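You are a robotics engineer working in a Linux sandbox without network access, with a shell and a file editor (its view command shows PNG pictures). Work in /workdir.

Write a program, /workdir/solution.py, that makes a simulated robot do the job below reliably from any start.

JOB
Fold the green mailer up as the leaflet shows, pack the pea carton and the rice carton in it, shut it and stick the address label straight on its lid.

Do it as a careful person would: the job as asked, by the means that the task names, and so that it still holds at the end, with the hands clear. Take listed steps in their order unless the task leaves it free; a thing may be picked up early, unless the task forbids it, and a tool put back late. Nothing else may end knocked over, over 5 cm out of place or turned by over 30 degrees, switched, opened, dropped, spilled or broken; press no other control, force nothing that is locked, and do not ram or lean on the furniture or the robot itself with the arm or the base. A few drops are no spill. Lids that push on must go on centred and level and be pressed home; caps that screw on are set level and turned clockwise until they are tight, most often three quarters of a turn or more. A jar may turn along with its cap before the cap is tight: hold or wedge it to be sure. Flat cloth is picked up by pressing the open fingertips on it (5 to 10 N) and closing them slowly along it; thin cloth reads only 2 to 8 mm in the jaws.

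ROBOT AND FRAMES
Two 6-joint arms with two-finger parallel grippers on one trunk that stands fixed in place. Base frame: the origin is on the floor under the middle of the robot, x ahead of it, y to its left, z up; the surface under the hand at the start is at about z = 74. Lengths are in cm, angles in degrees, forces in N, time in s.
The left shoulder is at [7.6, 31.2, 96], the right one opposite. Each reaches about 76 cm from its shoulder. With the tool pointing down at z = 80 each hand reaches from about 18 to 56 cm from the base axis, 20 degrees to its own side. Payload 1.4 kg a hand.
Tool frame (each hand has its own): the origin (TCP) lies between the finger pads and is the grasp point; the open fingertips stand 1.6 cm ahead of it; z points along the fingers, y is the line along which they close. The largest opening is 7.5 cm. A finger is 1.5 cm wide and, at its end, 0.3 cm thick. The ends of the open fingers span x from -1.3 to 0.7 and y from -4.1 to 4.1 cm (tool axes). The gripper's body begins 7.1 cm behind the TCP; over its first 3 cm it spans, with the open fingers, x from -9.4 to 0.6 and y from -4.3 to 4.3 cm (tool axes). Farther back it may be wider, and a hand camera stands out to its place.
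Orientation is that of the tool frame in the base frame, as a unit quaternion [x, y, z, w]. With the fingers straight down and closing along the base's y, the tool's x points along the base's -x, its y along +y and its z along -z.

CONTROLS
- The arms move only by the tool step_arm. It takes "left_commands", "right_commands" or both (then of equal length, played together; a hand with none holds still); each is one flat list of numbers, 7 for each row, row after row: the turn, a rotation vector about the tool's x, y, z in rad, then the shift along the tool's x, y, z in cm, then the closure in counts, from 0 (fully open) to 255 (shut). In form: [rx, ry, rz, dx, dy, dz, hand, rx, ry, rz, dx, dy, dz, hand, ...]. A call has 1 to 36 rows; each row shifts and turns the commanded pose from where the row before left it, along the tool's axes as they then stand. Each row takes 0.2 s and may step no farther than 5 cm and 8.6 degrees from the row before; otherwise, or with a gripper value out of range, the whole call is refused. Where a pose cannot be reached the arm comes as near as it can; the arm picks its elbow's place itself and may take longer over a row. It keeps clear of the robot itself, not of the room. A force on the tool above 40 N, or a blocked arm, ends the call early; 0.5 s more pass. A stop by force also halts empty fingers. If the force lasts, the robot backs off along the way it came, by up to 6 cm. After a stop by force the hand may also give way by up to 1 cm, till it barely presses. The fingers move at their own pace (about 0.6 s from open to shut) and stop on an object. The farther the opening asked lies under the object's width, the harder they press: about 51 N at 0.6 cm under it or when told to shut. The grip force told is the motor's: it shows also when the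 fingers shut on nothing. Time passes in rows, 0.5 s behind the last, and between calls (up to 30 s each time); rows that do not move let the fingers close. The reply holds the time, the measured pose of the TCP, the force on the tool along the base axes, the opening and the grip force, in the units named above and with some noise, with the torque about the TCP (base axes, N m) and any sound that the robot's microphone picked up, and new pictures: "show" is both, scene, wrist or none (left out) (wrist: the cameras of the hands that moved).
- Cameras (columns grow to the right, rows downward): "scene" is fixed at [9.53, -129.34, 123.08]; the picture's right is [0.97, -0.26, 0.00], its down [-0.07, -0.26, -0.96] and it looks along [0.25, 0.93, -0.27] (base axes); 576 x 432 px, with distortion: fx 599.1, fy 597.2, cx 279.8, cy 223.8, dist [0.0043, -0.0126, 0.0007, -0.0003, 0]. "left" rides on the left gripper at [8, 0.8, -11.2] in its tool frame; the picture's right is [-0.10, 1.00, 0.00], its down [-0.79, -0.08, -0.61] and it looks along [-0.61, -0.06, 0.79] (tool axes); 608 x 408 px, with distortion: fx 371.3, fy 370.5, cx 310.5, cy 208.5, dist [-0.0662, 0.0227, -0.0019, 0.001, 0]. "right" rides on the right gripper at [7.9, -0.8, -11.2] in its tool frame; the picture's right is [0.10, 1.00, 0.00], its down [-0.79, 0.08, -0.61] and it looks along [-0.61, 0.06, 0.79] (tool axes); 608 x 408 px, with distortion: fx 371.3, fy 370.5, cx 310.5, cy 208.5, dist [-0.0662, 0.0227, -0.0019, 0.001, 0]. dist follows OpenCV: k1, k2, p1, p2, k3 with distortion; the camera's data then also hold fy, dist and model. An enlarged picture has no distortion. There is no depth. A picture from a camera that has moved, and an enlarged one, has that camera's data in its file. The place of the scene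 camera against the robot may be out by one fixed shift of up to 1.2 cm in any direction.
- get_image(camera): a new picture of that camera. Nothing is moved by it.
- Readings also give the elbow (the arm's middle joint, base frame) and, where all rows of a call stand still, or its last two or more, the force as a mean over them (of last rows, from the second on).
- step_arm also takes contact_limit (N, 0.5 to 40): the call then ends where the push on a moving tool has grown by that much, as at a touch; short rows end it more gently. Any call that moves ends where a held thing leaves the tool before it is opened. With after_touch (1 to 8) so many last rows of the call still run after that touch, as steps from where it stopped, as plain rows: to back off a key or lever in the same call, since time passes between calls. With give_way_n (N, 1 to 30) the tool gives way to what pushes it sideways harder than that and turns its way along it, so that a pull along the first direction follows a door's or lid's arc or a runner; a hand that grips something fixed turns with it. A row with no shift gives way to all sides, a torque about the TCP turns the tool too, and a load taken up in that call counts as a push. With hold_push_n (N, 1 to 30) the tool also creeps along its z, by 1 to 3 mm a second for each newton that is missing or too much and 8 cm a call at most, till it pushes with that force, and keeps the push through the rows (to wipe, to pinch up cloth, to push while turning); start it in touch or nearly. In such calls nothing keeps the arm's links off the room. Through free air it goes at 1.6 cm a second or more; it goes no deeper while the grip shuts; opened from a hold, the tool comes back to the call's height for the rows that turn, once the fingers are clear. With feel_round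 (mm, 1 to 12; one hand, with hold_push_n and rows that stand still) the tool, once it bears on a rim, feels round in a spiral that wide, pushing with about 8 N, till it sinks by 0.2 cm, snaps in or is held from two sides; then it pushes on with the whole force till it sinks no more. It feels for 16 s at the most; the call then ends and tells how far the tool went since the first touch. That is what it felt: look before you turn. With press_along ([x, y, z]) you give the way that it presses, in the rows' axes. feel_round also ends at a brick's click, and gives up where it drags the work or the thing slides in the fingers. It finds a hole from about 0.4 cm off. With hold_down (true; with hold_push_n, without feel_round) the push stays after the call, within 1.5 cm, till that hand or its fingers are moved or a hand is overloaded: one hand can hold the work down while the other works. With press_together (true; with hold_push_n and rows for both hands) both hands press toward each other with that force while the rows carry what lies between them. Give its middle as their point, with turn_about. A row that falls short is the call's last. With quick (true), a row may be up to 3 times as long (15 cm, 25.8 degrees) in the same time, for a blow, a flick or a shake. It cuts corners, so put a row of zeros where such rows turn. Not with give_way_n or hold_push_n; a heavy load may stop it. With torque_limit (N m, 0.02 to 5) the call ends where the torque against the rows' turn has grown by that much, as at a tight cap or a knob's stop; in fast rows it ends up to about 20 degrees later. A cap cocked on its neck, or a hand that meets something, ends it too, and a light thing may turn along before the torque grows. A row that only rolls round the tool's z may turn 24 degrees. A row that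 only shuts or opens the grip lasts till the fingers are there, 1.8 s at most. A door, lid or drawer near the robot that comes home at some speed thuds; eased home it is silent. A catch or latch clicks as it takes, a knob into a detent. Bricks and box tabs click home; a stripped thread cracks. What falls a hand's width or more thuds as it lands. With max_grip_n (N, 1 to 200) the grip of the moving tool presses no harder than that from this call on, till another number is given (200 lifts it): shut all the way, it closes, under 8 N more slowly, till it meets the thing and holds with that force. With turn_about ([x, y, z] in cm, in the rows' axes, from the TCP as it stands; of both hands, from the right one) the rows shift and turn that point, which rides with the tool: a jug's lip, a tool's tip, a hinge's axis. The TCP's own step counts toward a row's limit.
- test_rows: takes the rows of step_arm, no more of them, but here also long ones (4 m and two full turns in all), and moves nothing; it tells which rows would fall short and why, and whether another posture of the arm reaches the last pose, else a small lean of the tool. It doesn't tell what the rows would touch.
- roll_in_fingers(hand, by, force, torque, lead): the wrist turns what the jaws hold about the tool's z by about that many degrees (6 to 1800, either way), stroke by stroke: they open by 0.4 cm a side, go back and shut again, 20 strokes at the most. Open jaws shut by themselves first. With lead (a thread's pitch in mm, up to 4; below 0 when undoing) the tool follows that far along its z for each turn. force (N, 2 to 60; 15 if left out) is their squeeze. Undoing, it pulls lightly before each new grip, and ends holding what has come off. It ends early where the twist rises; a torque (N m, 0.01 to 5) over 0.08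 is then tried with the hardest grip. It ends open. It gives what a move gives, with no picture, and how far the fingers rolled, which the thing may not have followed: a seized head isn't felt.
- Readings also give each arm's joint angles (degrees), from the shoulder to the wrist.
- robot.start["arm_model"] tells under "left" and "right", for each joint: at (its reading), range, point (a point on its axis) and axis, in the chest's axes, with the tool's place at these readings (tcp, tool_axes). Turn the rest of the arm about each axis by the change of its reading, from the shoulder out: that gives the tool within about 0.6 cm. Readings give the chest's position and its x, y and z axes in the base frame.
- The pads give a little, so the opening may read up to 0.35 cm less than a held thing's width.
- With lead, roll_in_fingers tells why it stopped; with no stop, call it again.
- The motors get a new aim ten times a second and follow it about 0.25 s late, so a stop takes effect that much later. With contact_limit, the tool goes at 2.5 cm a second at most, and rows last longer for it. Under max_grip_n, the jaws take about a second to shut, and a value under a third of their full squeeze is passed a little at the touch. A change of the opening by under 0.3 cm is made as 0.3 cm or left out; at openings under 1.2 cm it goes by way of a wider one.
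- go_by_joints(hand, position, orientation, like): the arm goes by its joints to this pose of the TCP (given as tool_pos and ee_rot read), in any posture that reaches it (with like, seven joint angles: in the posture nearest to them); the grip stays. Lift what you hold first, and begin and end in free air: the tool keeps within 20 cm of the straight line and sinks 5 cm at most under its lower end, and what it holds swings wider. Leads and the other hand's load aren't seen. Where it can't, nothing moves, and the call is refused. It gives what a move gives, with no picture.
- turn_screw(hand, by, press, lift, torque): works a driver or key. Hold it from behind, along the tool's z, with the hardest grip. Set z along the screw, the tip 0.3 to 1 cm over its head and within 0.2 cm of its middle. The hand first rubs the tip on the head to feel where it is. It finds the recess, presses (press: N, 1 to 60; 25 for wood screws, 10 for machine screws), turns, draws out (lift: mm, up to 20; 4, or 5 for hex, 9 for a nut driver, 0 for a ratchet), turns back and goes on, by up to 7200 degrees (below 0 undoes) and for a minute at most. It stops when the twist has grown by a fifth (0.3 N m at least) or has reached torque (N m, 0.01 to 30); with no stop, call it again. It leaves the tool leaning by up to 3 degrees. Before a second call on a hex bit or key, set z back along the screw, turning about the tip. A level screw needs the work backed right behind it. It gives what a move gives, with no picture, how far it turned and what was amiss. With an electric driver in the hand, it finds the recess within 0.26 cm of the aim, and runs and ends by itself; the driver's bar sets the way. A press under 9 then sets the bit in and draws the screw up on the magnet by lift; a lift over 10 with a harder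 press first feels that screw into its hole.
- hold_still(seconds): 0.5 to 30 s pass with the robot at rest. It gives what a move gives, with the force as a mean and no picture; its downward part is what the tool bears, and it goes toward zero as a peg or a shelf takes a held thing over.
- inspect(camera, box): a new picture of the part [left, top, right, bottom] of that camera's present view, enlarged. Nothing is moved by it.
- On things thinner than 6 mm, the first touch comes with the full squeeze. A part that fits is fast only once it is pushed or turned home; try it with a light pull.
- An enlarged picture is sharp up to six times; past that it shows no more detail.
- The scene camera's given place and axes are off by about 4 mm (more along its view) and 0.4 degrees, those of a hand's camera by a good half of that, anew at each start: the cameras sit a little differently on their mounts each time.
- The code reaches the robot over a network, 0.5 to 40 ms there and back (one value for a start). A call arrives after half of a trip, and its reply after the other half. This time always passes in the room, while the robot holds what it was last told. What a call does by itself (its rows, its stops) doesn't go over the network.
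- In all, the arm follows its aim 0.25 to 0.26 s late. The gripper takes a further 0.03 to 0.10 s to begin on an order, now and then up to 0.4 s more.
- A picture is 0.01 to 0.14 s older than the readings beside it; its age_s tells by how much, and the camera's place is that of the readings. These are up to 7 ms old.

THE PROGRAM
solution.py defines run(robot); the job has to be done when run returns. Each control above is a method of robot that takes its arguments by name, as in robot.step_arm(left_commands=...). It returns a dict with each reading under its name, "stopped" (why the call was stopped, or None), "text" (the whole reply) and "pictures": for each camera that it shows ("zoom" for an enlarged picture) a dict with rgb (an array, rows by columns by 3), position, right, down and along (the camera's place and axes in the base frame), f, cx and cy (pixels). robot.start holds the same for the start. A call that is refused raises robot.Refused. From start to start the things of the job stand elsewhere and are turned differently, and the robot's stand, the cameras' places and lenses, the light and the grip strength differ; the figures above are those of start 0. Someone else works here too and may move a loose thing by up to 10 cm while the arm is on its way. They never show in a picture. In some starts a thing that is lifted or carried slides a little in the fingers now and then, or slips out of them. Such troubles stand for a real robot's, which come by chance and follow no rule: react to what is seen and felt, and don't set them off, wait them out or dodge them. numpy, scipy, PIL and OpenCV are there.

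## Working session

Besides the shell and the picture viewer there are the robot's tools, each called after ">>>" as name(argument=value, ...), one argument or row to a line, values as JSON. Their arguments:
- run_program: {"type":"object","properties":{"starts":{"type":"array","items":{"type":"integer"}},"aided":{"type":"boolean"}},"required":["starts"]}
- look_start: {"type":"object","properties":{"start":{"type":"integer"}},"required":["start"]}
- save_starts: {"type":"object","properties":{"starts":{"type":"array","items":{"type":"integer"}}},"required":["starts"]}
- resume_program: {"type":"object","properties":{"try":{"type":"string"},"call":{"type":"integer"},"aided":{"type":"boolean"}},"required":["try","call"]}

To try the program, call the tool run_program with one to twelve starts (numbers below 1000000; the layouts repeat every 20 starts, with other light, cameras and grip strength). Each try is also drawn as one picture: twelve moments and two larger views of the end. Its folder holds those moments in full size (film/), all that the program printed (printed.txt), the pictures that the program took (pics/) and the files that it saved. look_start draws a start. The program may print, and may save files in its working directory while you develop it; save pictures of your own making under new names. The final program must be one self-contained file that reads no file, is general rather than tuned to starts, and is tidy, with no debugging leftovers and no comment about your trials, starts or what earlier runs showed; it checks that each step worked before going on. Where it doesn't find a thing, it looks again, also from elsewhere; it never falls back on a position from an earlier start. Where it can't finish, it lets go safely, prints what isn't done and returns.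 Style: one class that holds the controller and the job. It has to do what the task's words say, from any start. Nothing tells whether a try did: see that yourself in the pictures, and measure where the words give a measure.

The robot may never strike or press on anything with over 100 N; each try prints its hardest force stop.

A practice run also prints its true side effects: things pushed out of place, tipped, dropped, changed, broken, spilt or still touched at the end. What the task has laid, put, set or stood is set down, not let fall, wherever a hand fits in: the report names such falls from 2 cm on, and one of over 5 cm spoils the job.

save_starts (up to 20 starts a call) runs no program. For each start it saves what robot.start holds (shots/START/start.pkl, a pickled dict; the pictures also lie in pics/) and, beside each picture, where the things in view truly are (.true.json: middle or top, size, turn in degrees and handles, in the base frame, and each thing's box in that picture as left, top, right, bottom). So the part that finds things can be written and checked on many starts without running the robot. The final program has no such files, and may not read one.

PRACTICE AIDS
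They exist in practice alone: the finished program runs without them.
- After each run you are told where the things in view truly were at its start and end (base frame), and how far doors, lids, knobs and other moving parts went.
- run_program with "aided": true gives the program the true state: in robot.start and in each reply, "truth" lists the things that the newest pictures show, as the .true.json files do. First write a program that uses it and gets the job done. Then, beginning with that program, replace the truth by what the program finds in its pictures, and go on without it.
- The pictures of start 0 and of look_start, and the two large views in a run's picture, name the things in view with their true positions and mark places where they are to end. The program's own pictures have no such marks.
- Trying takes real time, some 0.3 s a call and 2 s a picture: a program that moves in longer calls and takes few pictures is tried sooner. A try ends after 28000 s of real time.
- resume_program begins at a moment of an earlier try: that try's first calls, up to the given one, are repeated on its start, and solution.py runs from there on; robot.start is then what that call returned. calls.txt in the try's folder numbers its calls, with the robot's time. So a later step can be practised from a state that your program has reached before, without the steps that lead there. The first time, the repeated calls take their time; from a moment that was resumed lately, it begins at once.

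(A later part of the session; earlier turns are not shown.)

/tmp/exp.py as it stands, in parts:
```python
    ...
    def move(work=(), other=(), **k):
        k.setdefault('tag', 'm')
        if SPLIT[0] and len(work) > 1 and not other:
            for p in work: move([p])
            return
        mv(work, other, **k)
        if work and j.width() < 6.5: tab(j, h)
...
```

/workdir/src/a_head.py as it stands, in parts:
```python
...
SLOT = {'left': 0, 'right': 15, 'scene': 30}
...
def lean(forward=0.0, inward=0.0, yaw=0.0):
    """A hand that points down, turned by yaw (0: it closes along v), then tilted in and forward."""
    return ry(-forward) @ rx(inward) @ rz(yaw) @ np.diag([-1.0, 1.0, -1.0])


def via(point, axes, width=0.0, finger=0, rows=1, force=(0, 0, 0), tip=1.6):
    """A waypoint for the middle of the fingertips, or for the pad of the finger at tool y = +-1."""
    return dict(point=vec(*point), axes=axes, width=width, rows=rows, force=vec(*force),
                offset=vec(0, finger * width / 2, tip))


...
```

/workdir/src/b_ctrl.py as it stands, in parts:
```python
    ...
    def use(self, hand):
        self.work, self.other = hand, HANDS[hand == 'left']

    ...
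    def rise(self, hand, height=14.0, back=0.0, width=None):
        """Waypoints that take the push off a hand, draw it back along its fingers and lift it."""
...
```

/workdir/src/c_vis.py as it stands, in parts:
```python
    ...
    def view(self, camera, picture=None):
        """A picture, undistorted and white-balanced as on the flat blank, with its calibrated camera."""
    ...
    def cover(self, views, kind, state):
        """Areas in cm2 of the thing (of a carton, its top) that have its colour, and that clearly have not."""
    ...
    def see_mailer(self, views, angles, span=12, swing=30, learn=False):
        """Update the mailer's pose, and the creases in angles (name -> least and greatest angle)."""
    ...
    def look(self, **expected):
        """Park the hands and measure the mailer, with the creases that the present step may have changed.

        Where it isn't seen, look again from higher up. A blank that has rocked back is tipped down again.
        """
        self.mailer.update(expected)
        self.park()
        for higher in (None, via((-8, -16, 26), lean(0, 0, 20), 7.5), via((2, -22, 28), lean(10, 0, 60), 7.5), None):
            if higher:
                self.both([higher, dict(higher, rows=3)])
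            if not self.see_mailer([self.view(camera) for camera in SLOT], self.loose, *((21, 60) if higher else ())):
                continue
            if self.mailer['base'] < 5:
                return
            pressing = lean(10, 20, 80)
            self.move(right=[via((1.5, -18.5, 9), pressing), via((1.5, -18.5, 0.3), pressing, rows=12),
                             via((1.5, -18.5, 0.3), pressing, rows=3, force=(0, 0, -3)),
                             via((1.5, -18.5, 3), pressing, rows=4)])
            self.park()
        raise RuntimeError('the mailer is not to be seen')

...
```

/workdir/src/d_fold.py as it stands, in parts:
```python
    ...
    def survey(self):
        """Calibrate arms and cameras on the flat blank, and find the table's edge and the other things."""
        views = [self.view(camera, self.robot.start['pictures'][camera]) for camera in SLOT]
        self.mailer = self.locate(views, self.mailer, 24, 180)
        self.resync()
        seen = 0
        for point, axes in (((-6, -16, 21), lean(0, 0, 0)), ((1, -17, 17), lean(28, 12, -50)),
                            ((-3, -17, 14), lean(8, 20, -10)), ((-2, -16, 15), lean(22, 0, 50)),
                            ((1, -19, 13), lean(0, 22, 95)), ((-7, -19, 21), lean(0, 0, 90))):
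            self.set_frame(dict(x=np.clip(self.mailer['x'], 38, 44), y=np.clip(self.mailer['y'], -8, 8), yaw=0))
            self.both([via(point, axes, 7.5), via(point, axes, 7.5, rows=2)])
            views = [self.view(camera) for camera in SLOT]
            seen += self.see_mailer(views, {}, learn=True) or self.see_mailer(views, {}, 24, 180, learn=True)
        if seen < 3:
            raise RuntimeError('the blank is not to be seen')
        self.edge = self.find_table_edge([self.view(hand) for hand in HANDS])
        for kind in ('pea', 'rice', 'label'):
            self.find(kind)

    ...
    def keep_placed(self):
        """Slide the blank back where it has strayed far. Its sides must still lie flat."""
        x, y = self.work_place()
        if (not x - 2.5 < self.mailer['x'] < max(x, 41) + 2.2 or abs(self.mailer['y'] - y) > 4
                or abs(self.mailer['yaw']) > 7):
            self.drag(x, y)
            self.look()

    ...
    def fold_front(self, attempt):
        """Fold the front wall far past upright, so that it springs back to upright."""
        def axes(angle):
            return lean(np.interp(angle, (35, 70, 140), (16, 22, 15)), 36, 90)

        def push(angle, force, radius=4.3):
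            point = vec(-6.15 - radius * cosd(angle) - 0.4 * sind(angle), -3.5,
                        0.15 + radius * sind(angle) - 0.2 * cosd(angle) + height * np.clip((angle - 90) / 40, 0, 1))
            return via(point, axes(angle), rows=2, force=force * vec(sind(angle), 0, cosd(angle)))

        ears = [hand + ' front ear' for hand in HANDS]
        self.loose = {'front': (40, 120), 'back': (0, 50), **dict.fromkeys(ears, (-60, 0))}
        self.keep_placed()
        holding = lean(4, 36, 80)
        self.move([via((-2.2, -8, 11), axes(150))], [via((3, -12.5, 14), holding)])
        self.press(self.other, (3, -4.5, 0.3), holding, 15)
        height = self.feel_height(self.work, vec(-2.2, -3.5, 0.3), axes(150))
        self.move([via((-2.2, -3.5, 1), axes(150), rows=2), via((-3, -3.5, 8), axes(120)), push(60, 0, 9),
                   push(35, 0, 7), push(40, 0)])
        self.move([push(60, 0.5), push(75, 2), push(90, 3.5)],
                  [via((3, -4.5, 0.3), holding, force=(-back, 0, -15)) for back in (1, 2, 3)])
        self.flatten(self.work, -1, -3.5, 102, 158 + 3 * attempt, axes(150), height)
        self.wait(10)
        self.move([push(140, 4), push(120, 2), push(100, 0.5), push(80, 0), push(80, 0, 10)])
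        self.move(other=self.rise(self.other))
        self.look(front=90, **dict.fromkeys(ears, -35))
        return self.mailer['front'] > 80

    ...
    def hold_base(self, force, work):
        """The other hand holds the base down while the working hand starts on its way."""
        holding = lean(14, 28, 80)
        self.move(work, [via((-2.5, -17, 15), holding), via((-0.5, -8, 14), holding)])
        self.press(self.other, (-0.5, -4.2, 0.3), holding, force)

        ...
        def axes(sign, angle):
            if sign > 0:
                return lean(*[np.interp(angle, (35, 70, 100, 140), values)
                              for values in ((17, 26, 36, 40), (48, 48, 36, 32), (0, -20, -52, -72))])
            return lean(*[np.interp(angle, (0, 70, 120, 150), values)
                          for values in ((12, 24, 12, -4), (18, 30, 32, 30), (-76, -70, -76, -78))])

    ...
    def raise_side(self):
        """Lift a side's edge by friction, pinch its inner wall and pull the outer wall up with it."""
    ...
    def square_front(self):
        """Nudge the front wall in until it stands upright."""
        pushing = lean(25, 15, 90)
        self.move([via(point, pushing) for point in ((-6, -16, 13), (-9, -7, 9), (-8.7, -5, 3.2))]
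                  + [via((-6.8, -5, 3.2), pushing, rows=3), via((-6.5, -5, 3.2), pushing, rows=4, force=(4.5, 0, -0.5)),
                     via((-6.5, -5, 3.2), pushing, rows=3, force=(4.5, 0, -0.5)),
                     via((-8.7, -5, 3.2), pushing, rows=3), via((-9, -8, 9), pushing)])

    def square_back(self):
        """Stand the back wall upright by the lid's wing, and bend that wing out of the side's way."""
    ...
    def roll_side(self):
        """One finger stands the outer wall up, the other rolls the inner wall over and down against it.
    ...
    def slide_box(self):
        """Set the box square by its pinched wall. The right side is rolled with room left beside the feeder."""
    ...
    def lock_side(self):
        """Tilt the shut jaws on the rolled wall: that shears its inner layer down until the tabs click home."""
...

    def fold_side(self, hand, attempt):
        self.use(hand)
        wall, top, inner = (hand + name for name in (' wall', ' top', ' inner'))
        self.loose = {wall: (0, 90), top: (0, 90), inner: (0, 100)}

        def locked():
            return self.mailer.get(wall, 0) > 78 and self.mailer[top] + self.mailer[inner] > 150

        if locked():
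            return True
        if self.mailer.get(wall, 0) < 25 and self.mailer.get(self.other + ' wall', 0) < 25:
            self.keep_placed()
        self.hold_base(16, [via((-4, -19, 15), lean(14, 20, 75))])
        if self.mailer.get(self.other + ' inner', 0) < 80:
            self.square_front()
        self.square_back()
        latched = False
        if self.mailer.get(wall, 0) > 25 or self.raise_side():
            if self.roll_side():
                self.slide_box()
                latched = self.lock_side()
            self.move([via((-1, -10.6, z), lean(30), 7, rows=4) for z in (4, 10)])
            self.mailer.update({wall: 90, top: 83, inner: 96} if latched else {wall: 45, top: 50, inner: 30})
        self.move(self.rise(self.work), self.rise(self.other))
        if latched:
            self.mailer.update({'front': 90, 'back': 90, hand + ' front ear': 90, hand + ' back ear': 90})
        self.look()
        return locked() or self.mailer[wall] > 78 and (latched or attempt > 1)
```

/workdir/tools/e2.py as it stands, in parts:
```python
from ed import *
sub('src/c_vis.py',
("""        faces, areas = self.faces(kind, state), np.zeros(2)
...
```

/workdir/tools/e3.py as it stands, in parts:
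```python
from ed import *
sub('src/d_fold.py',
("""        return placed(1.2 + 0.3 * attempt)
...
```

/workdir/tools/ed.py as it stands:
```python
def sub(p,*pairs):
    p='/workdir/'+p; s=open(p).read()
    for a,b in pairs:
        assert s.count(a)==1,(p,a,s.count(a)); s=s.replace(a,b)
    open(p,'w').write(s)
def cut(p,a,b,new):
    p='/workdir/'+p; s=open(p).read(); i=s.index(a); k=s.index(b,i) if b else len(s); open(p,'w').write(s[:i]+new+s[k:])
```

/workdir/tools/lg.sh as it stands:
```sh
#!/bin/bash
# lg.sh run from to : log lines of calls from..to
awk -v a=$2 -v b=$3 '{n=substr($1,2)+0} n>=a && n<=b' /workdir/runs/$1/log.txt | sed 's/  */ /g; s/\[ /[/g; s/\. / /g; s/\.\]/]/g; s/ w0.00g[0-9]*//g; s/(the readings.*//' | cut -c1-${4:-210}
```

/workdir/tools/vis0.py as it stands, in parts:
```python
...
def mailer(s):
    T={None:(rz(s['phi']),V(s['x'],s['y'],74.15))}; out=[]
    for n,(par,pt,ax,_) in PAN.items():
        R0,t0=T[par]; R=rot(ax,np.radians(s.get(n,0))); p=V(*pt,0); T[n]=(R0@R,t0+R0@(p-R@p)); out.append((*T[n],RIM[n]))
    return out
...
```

```bash
cd /workdir; python3 - <<'E'
import sys; sys.path.insert(0,'tools')
from ed import *
sub('src/c_vis.py',("""        Where it isn't seen, look again from higher up. A blank that has rocked back is tipped down again.
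""","""        Where it isn't seen, look again from higher up. A blank that has rocked back is tipped down again.
        Gives the views.
"""),("""            if not self.see_mailer([self.view(camera) for camera in SLOT], self.loose, *((21, 60) if higher else ())):
                continue
            if self.mailer['base'] < 5:
                return
""","""            views = [self.view(camera) for camera in SLOT]
            if not self.see_mailer(views, self.loose, *((21, 60) if higher else ())):
                continue
            if self.mailer['base'] < 5:
                return views
"""))
cut('src/d_fold.py',"    def fold_side(self",None,'''    def is_locked(self):
        """Whether the side looks more like a locked one than like any that has sprung back."""
        views = self.look()
        states = [dict(self.mailer, **dict(zip(self.loose, angles)))
                  for angles in ((90, 85, 95), (52, 35, 71), (60, 34, 79), (52, 50, 20), (3, 30, 10))]
        best = max(states, key=lambda state: self.cover(views, 'mailer', state) @ (1, -1))
        if best is states[0] or self.mailer[self.work + ' wall'] > 70:
            self.mailer = best
        return best is states[0]

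    def fold_side(self, hand, attempt):
        self.use(hand)
        wall, top, inner = (hand + name for name in (' wall', ' top', ' inner'))
        self.loose = {wall: (0, 90), top: (0, 90), inner: (0, 100)}
        if self.mailer.get(wall, 0) > 70 and self.is_locked():
            return True
        if self.mailer.get(wall, 0) < 25 and self.mailer.get(self.other + ' wall', 0) < 25:
            self.keep_placed()
        self.hold_base(16, [via((-4, -19, 15), lean(14, 20, 75))])
        if self.mailer.get(self.other + ' inner', 0) < 80:
            self.square_front()
        self.square_back()
        latched = False
        if self.mailer.get(wall, 0) > 25 or self.raise_side():
            if self.roll_side():
                self.slide_box()
                latched = self.lock_side()
            self.move([via((-1, -10.6, z), lean(30), 7, rows=4) for z in (4, 10)])
            self.mailer.update({wall: 90, top: 83, inner: 96} if latched else {wall: 52, top: 40, inner: 60})
        self.move(self.rise(self.work), self.rise(self.other))
        if latched:
            self.mailer.update({'front': 90, 'back': 90, hand + ' front ear': 90, hand + ' back ear': 90})
        return self.is_locked()

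''')
sub('src/d_fold.py',("102, 158 + 3 * attempt, axes(150)","102, 150 + 3 * attempt, axes(150)"))
E
tail -c 200 src/d_fold.py | cat -A | tail -3; head -c 200 src/e_pack.py; tools/lg.sh 094_start102 300 420 190
```

```text
            self.mailer.update({'front': 90, 'back': 90, hand + ' front ear': 90, hand + ' back ear': 90})$
        return self.is_locked()$
$
    # ------------------------------------------------------------------ packing

    def carton_grip(self, carton):
        """Set the frame under a carton, facing the way that the left hand takes it[302] LOOK True err 0.18 -0.07 -0.3 rG=77 b=0 || true fw=91? bw=90? lbe=90 lfe=90 lw=90 lt=76 li=103 lG=54 rbe=90? rfe=90 rw=90 rt=92 ri=88 rG=91 | 44.4 -11.9 0
[303] see_wings L[-3.9 -25.1 16.9] d[0.1 -0.1 -0.1] F[4 2 0] w7.49g0 a0 R[-3.6 -1.7 23.2] d[0.4 0.3 0.2] F[-3 -3 -2] w7.25g0 a0 
[304] LOOK True err 0.20 0.03 -0.4 lid=-2 lG=52 rG=92 b=0 || true fw=91 bw=90? lbe=90 lfe=90 lw=90 lt=76 li=103 lG=54 rbe=90? rfe=90 rw=90? rt=92 ri=88 rG=91 | 44.4 -11.9 0
[305] see_wings R[-5 -14.9 21.1] d[0 0.1 0.1] F[1 1 0] w7.25g0 a0 
[305] DONE fold_wing r fw=91? bw=90? lbe=90? lfe=90? lw=90 lt=76 li=103 lG=54 rbe=90? rfe=90 rw=90 rt=92 ri=88 rG=91 | 44.4 -11.9 0
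[305] STEP 12 fold_wing l 0 t 638.1 real 1359
[306] hold_carton L[0.1 -24.3 17 ] d[0.1 -0.3 0 ] F[-3 1 -1] w4.02g0 a1 R[-2.9 -6.3 13.1] d[0.1 -0.1 0.1] F[-1 -1 1] a0 
[307] hold_carton.press R[-2 -3.6 5.3] d[0 -0.2 0.2] F[1 -1 4] a0 
[308] hold_carton.press R[-2.5 -3.4 2.9] d[-0.5 0 -0.2] F[1 0 16] a1 
[309] fold_wing L[4.7 -5.8 13.6] d[-0.2 0.5 0.9] F[-9 -4 0] w1.25g2 a1 >> lG=164
[311] fold_wing L[2.8 -15.6 12.5] d[-0.1 -0.2 -0.2] F[7 1 -1] w5.30g0 a1 >> lG=93
[312] fold_wing R[-2.5 -3.2 12.6] d[-0.1 0.3 0 ] F[1 -1 -2] a1 
[313] park.both L[-3 -18.9 19.2] d[0 0.1 0.2] F[-5 -5 -2] w7.49g0 a1 R[-2.8 -19.1 19 ] d[0.2 -0.1 0 ] F[-4 0 -2] w7.49g0 a0 
[316] LOOK True err 0.10 -0.17 -0.5 lG=88 b=0 || true fw=90? bw=90? lbe=90 lfe=90 lw=90 lt=76 li=103 lG=93 rbe=90 rfe=90 rw=90 rt=92 ri=88 rG=91 | 44.4 -11.9 0
[317] see_wings L[-3.7 -1.6 23.3] d[0.3 0.4 0.3] F[4 4 1] w7.49g0 a8 R[-3.9 -25 17 ] d[0.1 -0 -0 ] F[1 0 0] w7.49g0 a0 
[318] LOOK True err 0.29 -0.52 -0.1 lid=-3 lG=90 rG=91 b=0 || true fw=90 bw=90? lbe=90? lfe=90 lw=90? lt=76 li=103 lG=93 rbe=90? rfe=90 rw=90 rt=92 ri=88 rG=91 | 44.4 -11.9 0
[319] see_wings L[-5.1 -15.2 20.7] d[-0.1 -0.2 -0.3] F[5 5 2] w7.49g0 a0 
[319] DONE fold_wing l fw=90? bw=90? lbe=90 lfe=90 lw=90 lt=76 li=103 lG=93 rbe=90? rfe=90? rw=90 rt=92 ri=88? rG=91 | 44.4 -11.9 0
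[319] STEP 13 crease_flap 0 t 667.2 real 1414
[320] hold_carton L[-2.7 -6.2 13.2] d[0.3 -0 0.2] F[-7 -6 -1] a1 R[2.9 -22.3 21.1] d[0.9 -0.3 0.1] F[-3 3 -2] w4.99g0 a6 
[321] hold_carton.press L[-2 -3.5 5.3] d[0 -0.1 0.2] F[1 1 2] a0 
[322] hold_carton.press L[-2.1 -3.5 3.5] d[-0.1 -0.1 0.4] F[-3 -3 14] a0 
[323] crease_flap R[5.9 -6.1 20.1] d[-0.2 0.1 -0.2] F[3 -1 0] w0.20g53 a0 
[324] crease_flap R[9.3 -6.4 16.4] d[-0.1 -0.2 -0.1] F[-5 -2 10] w0.20g54 a1 >> lid=-22 tf=104
[326] crease_flap R[3 -6.1 18.8] d[0 0.1 -0.1] F[1 -1 0] w0.20g53 a0 >> lid=2 tf=54
[327] crease_flap R[3.6 -12.3 19.2] d[0.2 -0.1 0.1] F[-4 2 0] w3.00g0 a0 >> lid=-4
[328] crease_flap L[-2 -3.4 12.6] d[0.1 0 -0 ] F[1 -1 -4] a0 
[329] park.both L[-2.8 -19 18.9] d[0.2 -0 -0.1] F[0 1 -1] w7.49g0 a0 R[-2.9 -19 19 ] d[0.1 -0 -0 ] F[1 -1 0] w7.49g0 a0 
[332] LOOK True err 0.07 -0.07 -0.3 tf=54 lid=-1 lG=92 rG=75 b=0 || true fw=90? bw=91? lid=-4? tf=56 lbe=90? lfe=90 lw=90 lt=76 li=103 lG=93 rbe=90? rfe=90 rw=90 rt=91 ri=88 rG=91 | 44.5 -11
[332] DONE crease_flap fw=90? bw=91? lid=-4? tf=56 lbe=90? lfe=90 lw=90 lt=76 li=103 lG=93 rbe=90? rfe=90 rw=90 rt=91 ri=88 rG=91 | 44.5 -11.9 0
[332] STEP 14 shut_lid 0 t 695.5 real 1473
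[333] hold_carton L[-2.9 -6.4 13.2] d[0.1 -0.2 0.2] F[-6 -5 0] a0 R[0.3 -24.1 17.1] d[0.3 -0.1 0.1] F[-1 2 0] w4.02g0 a6 
[334] hold_carton.press L[-1.8 -3.5 5.1] d[0.2 -0.1 -0 ] F[-3 -4 1] a0 
[335] hold_carton.press L[-2 -3.5 3.5] d[0 -0.1 0.4] F[-1 -1 16] a0 
[336] fold_wing R[5.2 -6.2 13.3] d[0.3 0.1 0.6] F[-6 0 0] w1.44g4 a2 >> rG=161 tf=31
[338] fold_wing R[3.1 -15.5 13 ] d[0.2 -0 0.3] F[-5 3 1] w5.26g0 a1 >> rG=94
[339] fold_wing L[-1.6 -3.4 12.4] d[0.3 0 -0.2] F[0 0 -2] a0 >> tf=46
[340] park.both L[-2.7 -19 19.4] d[0.3 -0 0.4] F[-5 -3 -3] w7.49g0 a0 R[-3.1 -19.1 19.2] d[-0.1 -0.1 0.2] F[3 -1 2] w7.49g0 a0 
[343] LOOK True err 0.16 -0.11 -0.5 rG=62 b=0 || true fw=90? bw=90? lid=-6? tf=46 lbe=90? lfe=90 lw=90 lt=76 li=103 lG=93 rbe=90? rfe=90 rw=90 rt=91 ri=88 rG=94 | 44.5 -11.9 0
[344] see_wings L[-4 -25.1 17.1] d[0 -0.1 0.1] F[3 2 1] w7.49g0 a0 R[-4 -1.9 23.1] d[-0 0.1 0.1] F[-2 -2 -3] w7.49g0 a0 
[345] LOOK True err 0.05 -0.04 0.5 lid=-10 lG=92 rG=93 b=0 || true fw=90 bw=90? lid=-6 tf=46 lbe=90 lfe=90 lw=90 lt=76 li=103 lG=93 rbe=90? rfe=90 rw=90? rt=91 ri=88 rG=94 | 44.5 -11.9 0
[346] see_wings R[-4.9 -14.9 21.2] d[0.1 0.1 0.2] F[6 1 2] w7.49g0 a0 
[347] shut_lid L[-4 -25.1 17.1] d[0 -0.1 0.1] F[4 1 1] w7.49g0 a0 R[3.5 -2.1 16.3] d[6.2 -0.1 3.4] F[4 -2 10] w3.71g2 a16 
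[349] shut_lid R[-4.7 -1.6 7.2] d[0.4 0.4 0.4] F[0 0 4] w2.18g2 a1 >> x=46.7 y=-11.2 lid=78 tf=-16 pea [47.0, -14.8, 75.7]-1.0/0 rice[47.1, -7.4, 75.7]-1.0/0
[350] shut_lid L[-3 -6.5 7.5] d[-0.5 -0.2 0 ] F[-5 -3 3] a0 >> tf=-20
[351] shut_lid R[-4.2 -25 17 ] d[-0.2 -0 -0 ] F[-6 2 -3] w7.49g0 a0 >> lid=84 tf=1
[352] shut_lid L[-3.1 -6.8 6.1] d[-0.6 -0.5 0.5] F[-3 -4 20] a2 >> lid=88
[353] shut_lid L[-3 -6.6 12.6] d[0.1 0.2 -0 ] F[0 0 -2] a1 >> lid=59
[354] park.both L[-2.9 -18.9 19.1] d[0.1 0.1 0.1] F[2 3 -1] w7.49g0 a0 R[-3.2 -19 18.9] d[-0.2 -0 -0.1] F[-3 0 -2] w7.49g0 a0 
[357] LOOK True err 0.15 -0.02 0.3 lid=55 tf=76 b=0 || true fw=90 bw=91 lid=53 lbe=90? lfe=90? lw=90 lt=76 li=103 lG=92 rbe=90? rfe=90? rw=90 rt=91 ri=88 rG=94 | 46.7 -11.4 1
[360] LOOK True err 0.15 0.01 0.3 lid=55 tf=75 lG=95 rG=100 b=0 || true fw=90 bw=91 lid=53 lbe=90? lfe=90? lw=90 lt=76 li=103 lG=92 rbe=90? rfe=90? rw=90 rt=91 ri=88 rG=94 | 46.7 -11.4 1
[360] FAILED shut_lid fw=90 bw=91 lid=53 lbe=90? lfe=90? lw=90 lt=76 li=103 lG=92 rbe=90? rfe=90? rw=90 rt=91 ri=88 rG=94 | 46.7 -11.4 1
[360] STEP 14 shut_lid 1 t 754.8 real 1600
[362] lift_lid L[-3.9 -25.1 17.1] d[0.1 -0.1 0.1] F[3 2 1] w7.49g0 a0 R[9.9 -2.8 17.1] d[-0.2 0.2 -0.2] F[-5 -1 0] a1 >> x=53.6 y=-11.6 yaw=32 lid=22 pea [55.7, -14.4, 75.7]30.0/0 rice[51.8,
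[364] lift_lid R[-10.1 -18.2 18.9] d[-0.1 -0.2 -0.1] F[-4 3 -3] a0 >> lid=38
[365] park.both L[-2.9 -18.9 19.2] d[0.1 0.1 0.2] F[-6 -6 -3] w7.49g0 a0 R[-3 -19.1 19.1] d[-0 -0.1 0.1] F[-5 -1 -2] w7.49g0 a0 
[368] LOOK True err 0.06 -0.01 0.0 lid=32 tf=68 lG=95 rG=103 b=0 || true fw=90 bw=89? lid=38 lbe=90? lfe=90? lw=90 lt=76 li=103 lG=92 rbe=90? rfe=90 rw=90 rt=91 ri=88 rG=94 | 53.6 -11.6 32
[369] see_wings L[-3.8 -24.9 17.1] d[0.2 0.1 0.1] F[1 2 1] w7.49g0 a0 R[-4 -1.8 22.7] d[-0 0.2 -0.3] F[4 -2 1] w7.49g0 a0 
[370] LOOK True err 1.82 1.17 0.2 lid=42 lG=96 rG=100 b=0 || true fw=90 bw=89? lid=38 lbe=90? lfe=90? lw=90 lt=76 li=103 lG=92 rbe=90? rfe=90 rw=90 rt=91 ri=88 rG=94 | 53.6 -11.6 32
[371] see_wings R[-1.7 -16.7 22.3] d[3.3 -1.7 1.3] F[-8 5 -4] w7.49g0 a10 
[372] shut_lid L[-3.9 -24.9 17.1] d[0.1 0.1 0.1] F[-1 -3 -2] w7.49g0 a0 R[2.9 -3.9 10.8] d[6.4 -1.9 -1.2] F[-2 2 -3] w3.71g0 a21 >> lid=43
[373] shut_lid R[1.5 -2.7 7.4] d[1.3 -0.7 1.2] F[5 -4 3] w3.39g0 a4 >> x=52.7 yaw=30 lid=66 pea [54.6, -14.8, 75.7]27.0/0 rice[51.1, -8.2, 75.7]29.0/0
[374] shut_lid L[-2.8 -6.8 7 ] d[-0.3 -0.5 -0.5] F[1 1 2] a1 >> lid=81
[375] shut_lid R[-3.1 -25.9 19 ] d[0.9 -0.9 2 ] F[-6 5 -2] w7.49g0 a20 
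[376] STOP stopped in row 9 (right hand): the force on the tool passed its limit at 40 N 
[377] move L[-2.7 -6.7 6 ] d[-0.2 -0.4 0.4] F[-1 -2 16] a1 >> y=-12.0 lid=88
[377] shut_lid L[-2.7 -6.7 6 ] d[-0.2 -0.4 0.4] F[-1 -2 16] a1 
[378] shut_lid L[-2.6 -7 12 ] d[0.1 -0.3 -0.7] F[2 4 -2] a1 >> lid=53
[379] park.both L[-3.1 -19.4 18.9] d[-0.1 -0.4 -0.1] F[3 4 1] w7.49g0 a1 R[-2.9 -19.3 19.8] d[0.1 -0.3 0.8] F[6 -2 1] w7.49g0 a1 
[384] LOOK True err 0.06 -0.06 0.3 lid=55 tf=4 b=0 || true fw=90 bw=91? lid=53 lbe=90? lfe=90? lw=90 lt=76 li=103 lG=92 rbe=90? rfe=90 rw=90 rt=91 ri=88 rG=94 | 52.7 -12.0 29
[387] LOOK True err 0.08 -0.07 0.4 lid=55 tf=2 lG=93 rG=105 b=0 || true fw=90 bw=91? lid=53 lbe=90? lfe=90? lw=90 lt=76 li=103 lG=92 rbe=90? rfe=90 rw=90 rt=91 ri=88 rG=94 | 52.7 -12.0 29
[387] FAILED shut_lid fw=90 bw=91? lid=53 lbe=90? lfe=90? lw=90 lt=76 li=103 lG=92 rbe=90? rfe=90 rw=90 rt=91 ri=88 rG=94 | 52.7 -12.0 29
[387] STEP 14 shut_lid 2 t 817.3 real 1693
[389] lift_lid L[-3.9 -24.9 17 ] d[0.1 0.1 0 ] F[0 3 1] w7.49g0 a0 R[10 -2.8 17.6] d[-0.1 0.2 0.2] F[-10 4 2] a0 >> x=54.9 y=-11.1 yaw=40 lid=-4 pea [57.4, -13.7, 75.7]38.0/0 rice[52.7, -7.8
[391] lift_lid R[-9.5 -18.2 19 ] d[0.5 -0.2 -0 ] F[-2 2 -2] a21 
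[392] park.both L[-3 -19 19] d[-0 -0 -0] F[-5 -5 -2] w7.49g0 a0 R[-3 -19.1 19 ] d[0 -0.1 0 ] F[2 -2 1] w7.49g0 a0 
[395] LOOK True err 0.08 -0.06 0.2 lid=9 tf=3 lG=94 rG=110 b=0 || true fw=90 bw=89? lid=12 lbe=90? lfe=90? lw=90 lt=76 li=103 lG=92 rbe=90? rfe=90 rw=90? rt=91 ri=88? rG=94 | 54.9 -11.1 40
[396] see_wings L[-3.9 -25 17 ] d[0.1 0 0 ] F[1 4 1] w7.49g0 a0 R[-4 -1.8 23 ] d[-0 0.2 -0 ] F[6 -3 4] w7.49g0 a0 >> lid=12
[397] LOOK True err 0.35 0.21 0.2 lid=10 lG=92 rG=95 b=0 || true fw=90 bw=89? lid=12 lbe=90? lfe=90? lw=90 lt=76 li=103 lG=92 rbe=90? rfe=90 rw=90? rt=91 ri=88 rG=94 | 54.9 -11.1 40
[398] see_wings R[-4.8 -15.2 20.8] d[0.2 -0.2 -0.2] F[-10 6 -4] w7.49g0 a6 
[399] shut_lid L[-4.1 -24.9 16.9] d[-0.1 0.1 -0.1] F[-1 1 0] w7.49g0 a0 R[3 -3.7 13.9] d[5.7 -1.7 1 ] F[-12 8 2] w3.67g0 a25 >> tf=17
[400] STOP stopped in row 11 (right hand): the force on the tool passed its limit at 40 N 
[401] move R[-2.8 -2.2 8.2] d[0.1 -0.2 1.7] F[1 -2 3] w3.43g2 a13 >> x=55.2 y=-10.3 lid=66 tf=-11 pea [57.9, -12.8, 75.7]39.0/0 rice[53.0, -7.0, 75.7]40.0/0
[401] shut_lid R[-2.8 -2.2 8.2] d[0.1 -0.2 1.7] F[1 -2 3] w3.43g2 a13 
[402] shut_lid L[-2.5 -6.2 8.6] d[0 0.1 1.1] F[-2 -7 6] a1 >> lid=73 tf=-23
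[403] shut_lid R[-4.2 -25.1 19.4] d[-0.2 -0.1 2.4] F[-6 7 -2] w7.49g0 a25 >> lid=78 tf=-2
[404] shut_lid L[-2.7 -6.9 6.1] d[-0.2 -0.6 0.5] F[0 -3 16] a1 >> lid=88
[405] shut_lid L[-2.5 -6.6 12.5] d[0.2 0.3 -0.2] F[1 3 -2] a0 >> lid=53
[406] STOP stopped in row 4 (right hand): the force on the tool passed its limit at 40 N 
[407] move L[-3.1 -18.8 18.7] d[-0.1 0.2 -0.3] F[4 5 0] w7.49g0 a0 R[-3.9 -18.8 20.1] d[-0.9 0.2 1.1] F[4 -1 1] w7.49g0 a1 
[407] park.both L[-3.1 -18.8 18.7] d[-0.1 0.2 -0.3] F[4 5 0] w7.49g0 a0 R[-3.9 -18.8 20.1] d[-0.9 0.2 1.1] F[4 -1 1] w7.49g0 a1 
[412] LOOK True err 0.07 -0.03 -0.0 lid=53 tf=34 b=0 || true fw=90 bw=91? lid=51 lbe=90? lfe=90? lw=90 lt=76 li=104 lG=92 rbe=90? rfe=90 rw=90 rt=91 ri=88 rG=94 | 55.1 -10.1 41
[415] LOOK True err 0.08 -0.03 0.0 lid=52 tf=7 lG=94 rG=103 b=0 || true fw=90 bw=91? lid=51 lbe=90? lfe=90? lw=90 lt=76 li=104 lG=92 rbe=90? rfe=90 rw=90 rt=91 ri=88 rG=94 | 55.1 -10.1 41
[415] FAILED shut_lid fw=90 bw=91? lid=51 lbe=90? lfe=90? lw=90 lt=76 li=104 lG=92 rbe=90? rfe=90 rw=90 rt=91 ri=88 rG=94 | 55.1 -10.1 41
[416] retreat L[-1.6 -24.9 24.3] d[0 0 -0.1] F[1 0 -1] w7.49g0 a0 R[-23.1 -6.8 25.7] d[0 0.1 -0.1] F[3 -1 1] w7.49g0 a0 
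[417] park.both L[-3 -18.9 18.8] d[-0 0.1 -0.2] F[-1 -1 0] w7.49g0 a0 R[-3.1 -19 19 ] d[-0.1 -0 -0 ] F[1 -1 1] w7.49g0 a0 
[417] END 888.1
```

```bash
cd /workdir; wc -l src/*.py; cat src/a_head.py
```

```text
  185 src/a_head.py
  264 src/b_ctrl.py
  360 src/c_vis.py
  469 src/d_fold.py
  390 src/e_pack.py
    2 src/z_run.py
 1670 total
"""Fold the green mailer up, pack the two cartons in it, shut it and stick the label on its lid.

Lengths are in cm, angles in degrees and forces in N. Most moves are given in the mailer's frame:
the origin lies on the table under the middle of its base, u points to the lid and v to the left.
They are written for the right hand and are mirrored for the left one.
"""
import re

import cv2
import numpy as np
from scipy.spatial.transform import Rotation

HANDS = ('left', 'right')
TABLE = 74.0
MIRROR = np.diag([1.0, -1.0, 1.0])

# The six joints: stiffness in N m/rad, the friction and the sag that a command has to lead by,
# and the most that they may turn in a row: in free air, and where the tip has to keep to its path.
JOINTS = [0, 1, 3, 4, 5, 6]
STIFFNESS = np.array([70, 75, 80, 11, 11, 10.0])
FRICTION = np.radians([0.21, 0.6, 0.5, 0.32, 0.38, 0.32])
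SAG = np.radians([0, 0.05, -0.22, 0, 0, 0])
PACE = np.radians([[8, 8, 9, 13, 13, 15], [5, 4, 5, 10, 10, 12]])

# The calibration: for each arm six joint zeros, its camera's mount and the tool's shift in the home
# posture; then the scene camera's pose. These are their spreads before anything is seen.
HOME = np.radians([0, 28, 82, 70, 90, 0])
SLOT = {'left': 0, 'right': 15, 'scene': 30}
SPREAD = np.array(2 * [0.6, 0.7, 0.8, 3, 1.8, 3, 0.2, 0.2, 0.2, 0.25, 0.25, 0.25, 0.15, 0.15, 0.15]
                  + [0.8, 0.8, 0.8, 0.4, 0.4, 0.4])

CARD_COLOUR = np.array([79.0, 117.0, 89.0])
CARTON = (9.5, 5.4, 2.8)
BOARD = (32.0, 17.0)
FEEDER_TOP = 8.4
LID_TOP = 5.6


def vec(*values):
    return np.array(values, float)


def sind(angle):
    return np.sin(np.radians(angle))


def cosd(angle):
    return np.cos(np.radians(angle))


def turn(axis, angle):
    """Matrix of a turn about a unit axis."""
    x, y, z = axis
    cross = np.array([[0, -z, y], [z, 0, -x], [-y, x, 0]], float)
    return np.eye(3) + sind(angle) * cross + (1 - cosd(angle)) * cross @ cross


def rx(angle):
    return turn((1, 0, 0), angle)


def ry(angle):
    return turn((0, 1, 0), angle)


def rz(angle):
    return turn((0, 0, 1), angle)


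def spin(degrees):
    """Matrix of a rotation vector in degrees."""
    size = np.linalg.norm(degrees)
    return turn(degrees / size, size) if size > 1e-9 else np.eye(3)


def rotvec(matrix):
    """Rotation vector of a matrix, in radians."""
    sine = vec(matrix[2, 1] - matrix[1, 2], matrix[0, 2] - matrix[2, 0], matrix[1, 0] - matrix[0, 1]) / 2
    size = np.linalg.norm(sine)
    if size < 1e-4:
        return Rotation.from_matrix(matrix).as_rotvec()
    return sine * np.arctan2(size, (np.trace(matrix) - 1) / 2) / size


def lean(forward=0.0, inward=0.0, yaw=0.0):
    """A hand that points down, turned by yaw (0: it closes along v), then tilted in and forward."""
    return ry(-forward) @ rx(inward) @ rz(yaw) @ np.diag([-1.0, 1.0, -1.0])


def via(point, axes, width=0.0, finger=0, rows=1, force=(0, 0, 0), tip=1.6):
    """A waypoint for the middle of the fingertips, or for the pad of the finger at tool y = +-1."""
    return dict(point=vec(*point), axes=axes, width=width, rows=rows, force=vec(*force),
                offset=vec(0, finger * width / 2, tip))


def face(outline):
    """The corners of a flat outline, points along its rim and the rim's direction at each."""
    corners = np.array([(u, v, 0) for u, v in outline], float)
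    if np.cross(corners, np.roll(corners, -1, 0)).sum() < 0:
        corners = corners[::-1]
    points, along = [], []
    for a, b in zip(corners, np.roll(corners, -1, 0)):
        length = np.linalg.norm(b - a)
        count = max(1, round(length / 0.7))
        points += [a + (b - a) * (i + 0.5) / count for i in range(count)]
        along += [(b - a) / length] * count
    return corners, np.array(points), np.array(along)


def rectangle(u0, u1, v0, v1):
    return [(u0, v0), (u1, v0), (u1, v1), (u0, v1)]


def blank():
    """The mailer's panels, lying flat: name -> (parent, point on the crease, its axis, face)."""
    def both_halves(half):
        return face(half + [(u, -v) for u, v in half[::-1]])

    panels = {
        'base': (None, vec(6.15, 0, 0), (0, 1, 0), face(rectangle(-6.15, 6.15, -10.3, 10.3))),
        'front': ('base', vec(-6.15, 0, 0), (0, 1, 0),
                  both_halves([(-10.45, 0.4), (-10.8, 0.9), (-11.48, 1.15), (-11.48, 10), (-6.15, 10)])),
        'back': ('base', vec(6.15, 0, 0), (0, -1, 0), face(rectangle(6.15, 11.5, -10, 10))),
        'lid': ('back', vec(11.5, 0, 0), (0, -1, 0), face(rectangle(11.5, 23.5, -9.3, 9.3))),
        'flap': ('lid', vec(23.5, 0, 0), (0, -1, 0),
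                 both_halves([(28.15, 6.65), (27.42, 8.2), (26.1, 8.75), (23.5, 8.78)]))}
    ear = [(6.45, 10), (11.26, 10), (11.05, 13.3), (9.7, 15.78), (6.5, 15.79)]
    wing = [(11.82, 9.3), (22.8, 9.3), (21.26, 13.6), (16.76, 13.6), (14.15, 12.27), (12.36, 10.73)]
    for side, sign in (('left ', 1), ('right ', -1)):
        for name, parent, crease, outline in (
                ('back ear', 'back', 10, ear),
                ('front ear', 'front', 10, [(-u, v) for u, v in ear]),
                ('wall', 'base', 10.3, rectangle(-6.2, 6.2, 10.3, 15.7)),
                ('top', side + 'wall', 15.7, rectangle(-5.87, 5.87, 15.7, 16.3)),
                ('inner', side + 'top', 16.3, [(-5.86, 16.3), (5.86, 16.3), (5.58, 21.5), (-5.58, 21.5)]),
                ('wing', 'lid', 9.3, wing)):
            panels[side + name] = (parent, vec(0, sign * crease, 0), (sign, 0, 0),
                                   face([(u, sign * v) for u, v in outline]))
    return panels


PANELS = blank()
CARTON_FACES = [(axes, offset, face(rectangle(-a / 2, a / 2, -b / 2, b / 2))) for axes, offset, a, b in (
    (np.eye(3), vec(0, 0, CARTON[2] / 2), CARTON[0], CARTON[1]),
    (rx(90), vec(0, CARTON[1] / 2, 0), CARTON[0], CARTON[2]),
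    (rx(90), vec(0, -CARTON[1] / 2, 0), CARTON[0], CARTON[2]),
    (ry(90), vec(CARTON[0] / 2, 0, 0), CARTON[2], CARTON[1]),
    (ry(90), vec(-CARTON[0] / 2, 0, 0), CARTON[2], CARTON[1]))]
CONTENTS_FACE = face(rectangle(-5.2, 5.4, -7.8, 7.8))
# The label's origin is the middle of the line where its loose end bends.
LABEL_FACE = face(rectangle(0, 6.15, -5, 5))
LABEL_END = face(rectangle(-3.05, 0, -5, 5))

# A twist about this axis of the label peels it off the feeder.
TWIST_AXIS = vec(0.63, 0.454, -0.63)

# Where a hand waits: with its camera over the mailer, or out of the other hand's way.
PARK = via((-3, -19, 19), lean(8, 5, 80), 7.5)
ASIDE = via((-4, -25, 17), lean(10, 16, 75), 7.5)


class MailerJob:
    """The controller of both arms, the vision and the steps of the job."""

    def __init__(self, robot):
        self.robot = robot
        self.reading = robot.start
        self.chain = {hand: self.read_chain(hand) for hand in HANDS}
        self.calibration = np.zeros(len(SPREAD))
        self.covariance = np.diag(SPREAD ** 2)
        self.gain = {camera: np.ones(3) for camera in SLOT}
        self.scene = robot.start['pictures']['scene']
        self.mailer = dict(x=42.0, y=0.0, z=0.15, yaw=0.0)
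        self.loose = {}
        self.found = {}
        self.edge = None
        self.carrying = None
        self.heard = ''
        self.work, self.other = 'right', 'left'
        self.set_frame(self.mailer)
        self.aim, self.sent, self.joints, self.lead, self.friction, self.last = {}, {}, {}, {}, {}, {}
        self.unsure = set()
        for hand in HANDS:
            self.restart(hand)
```

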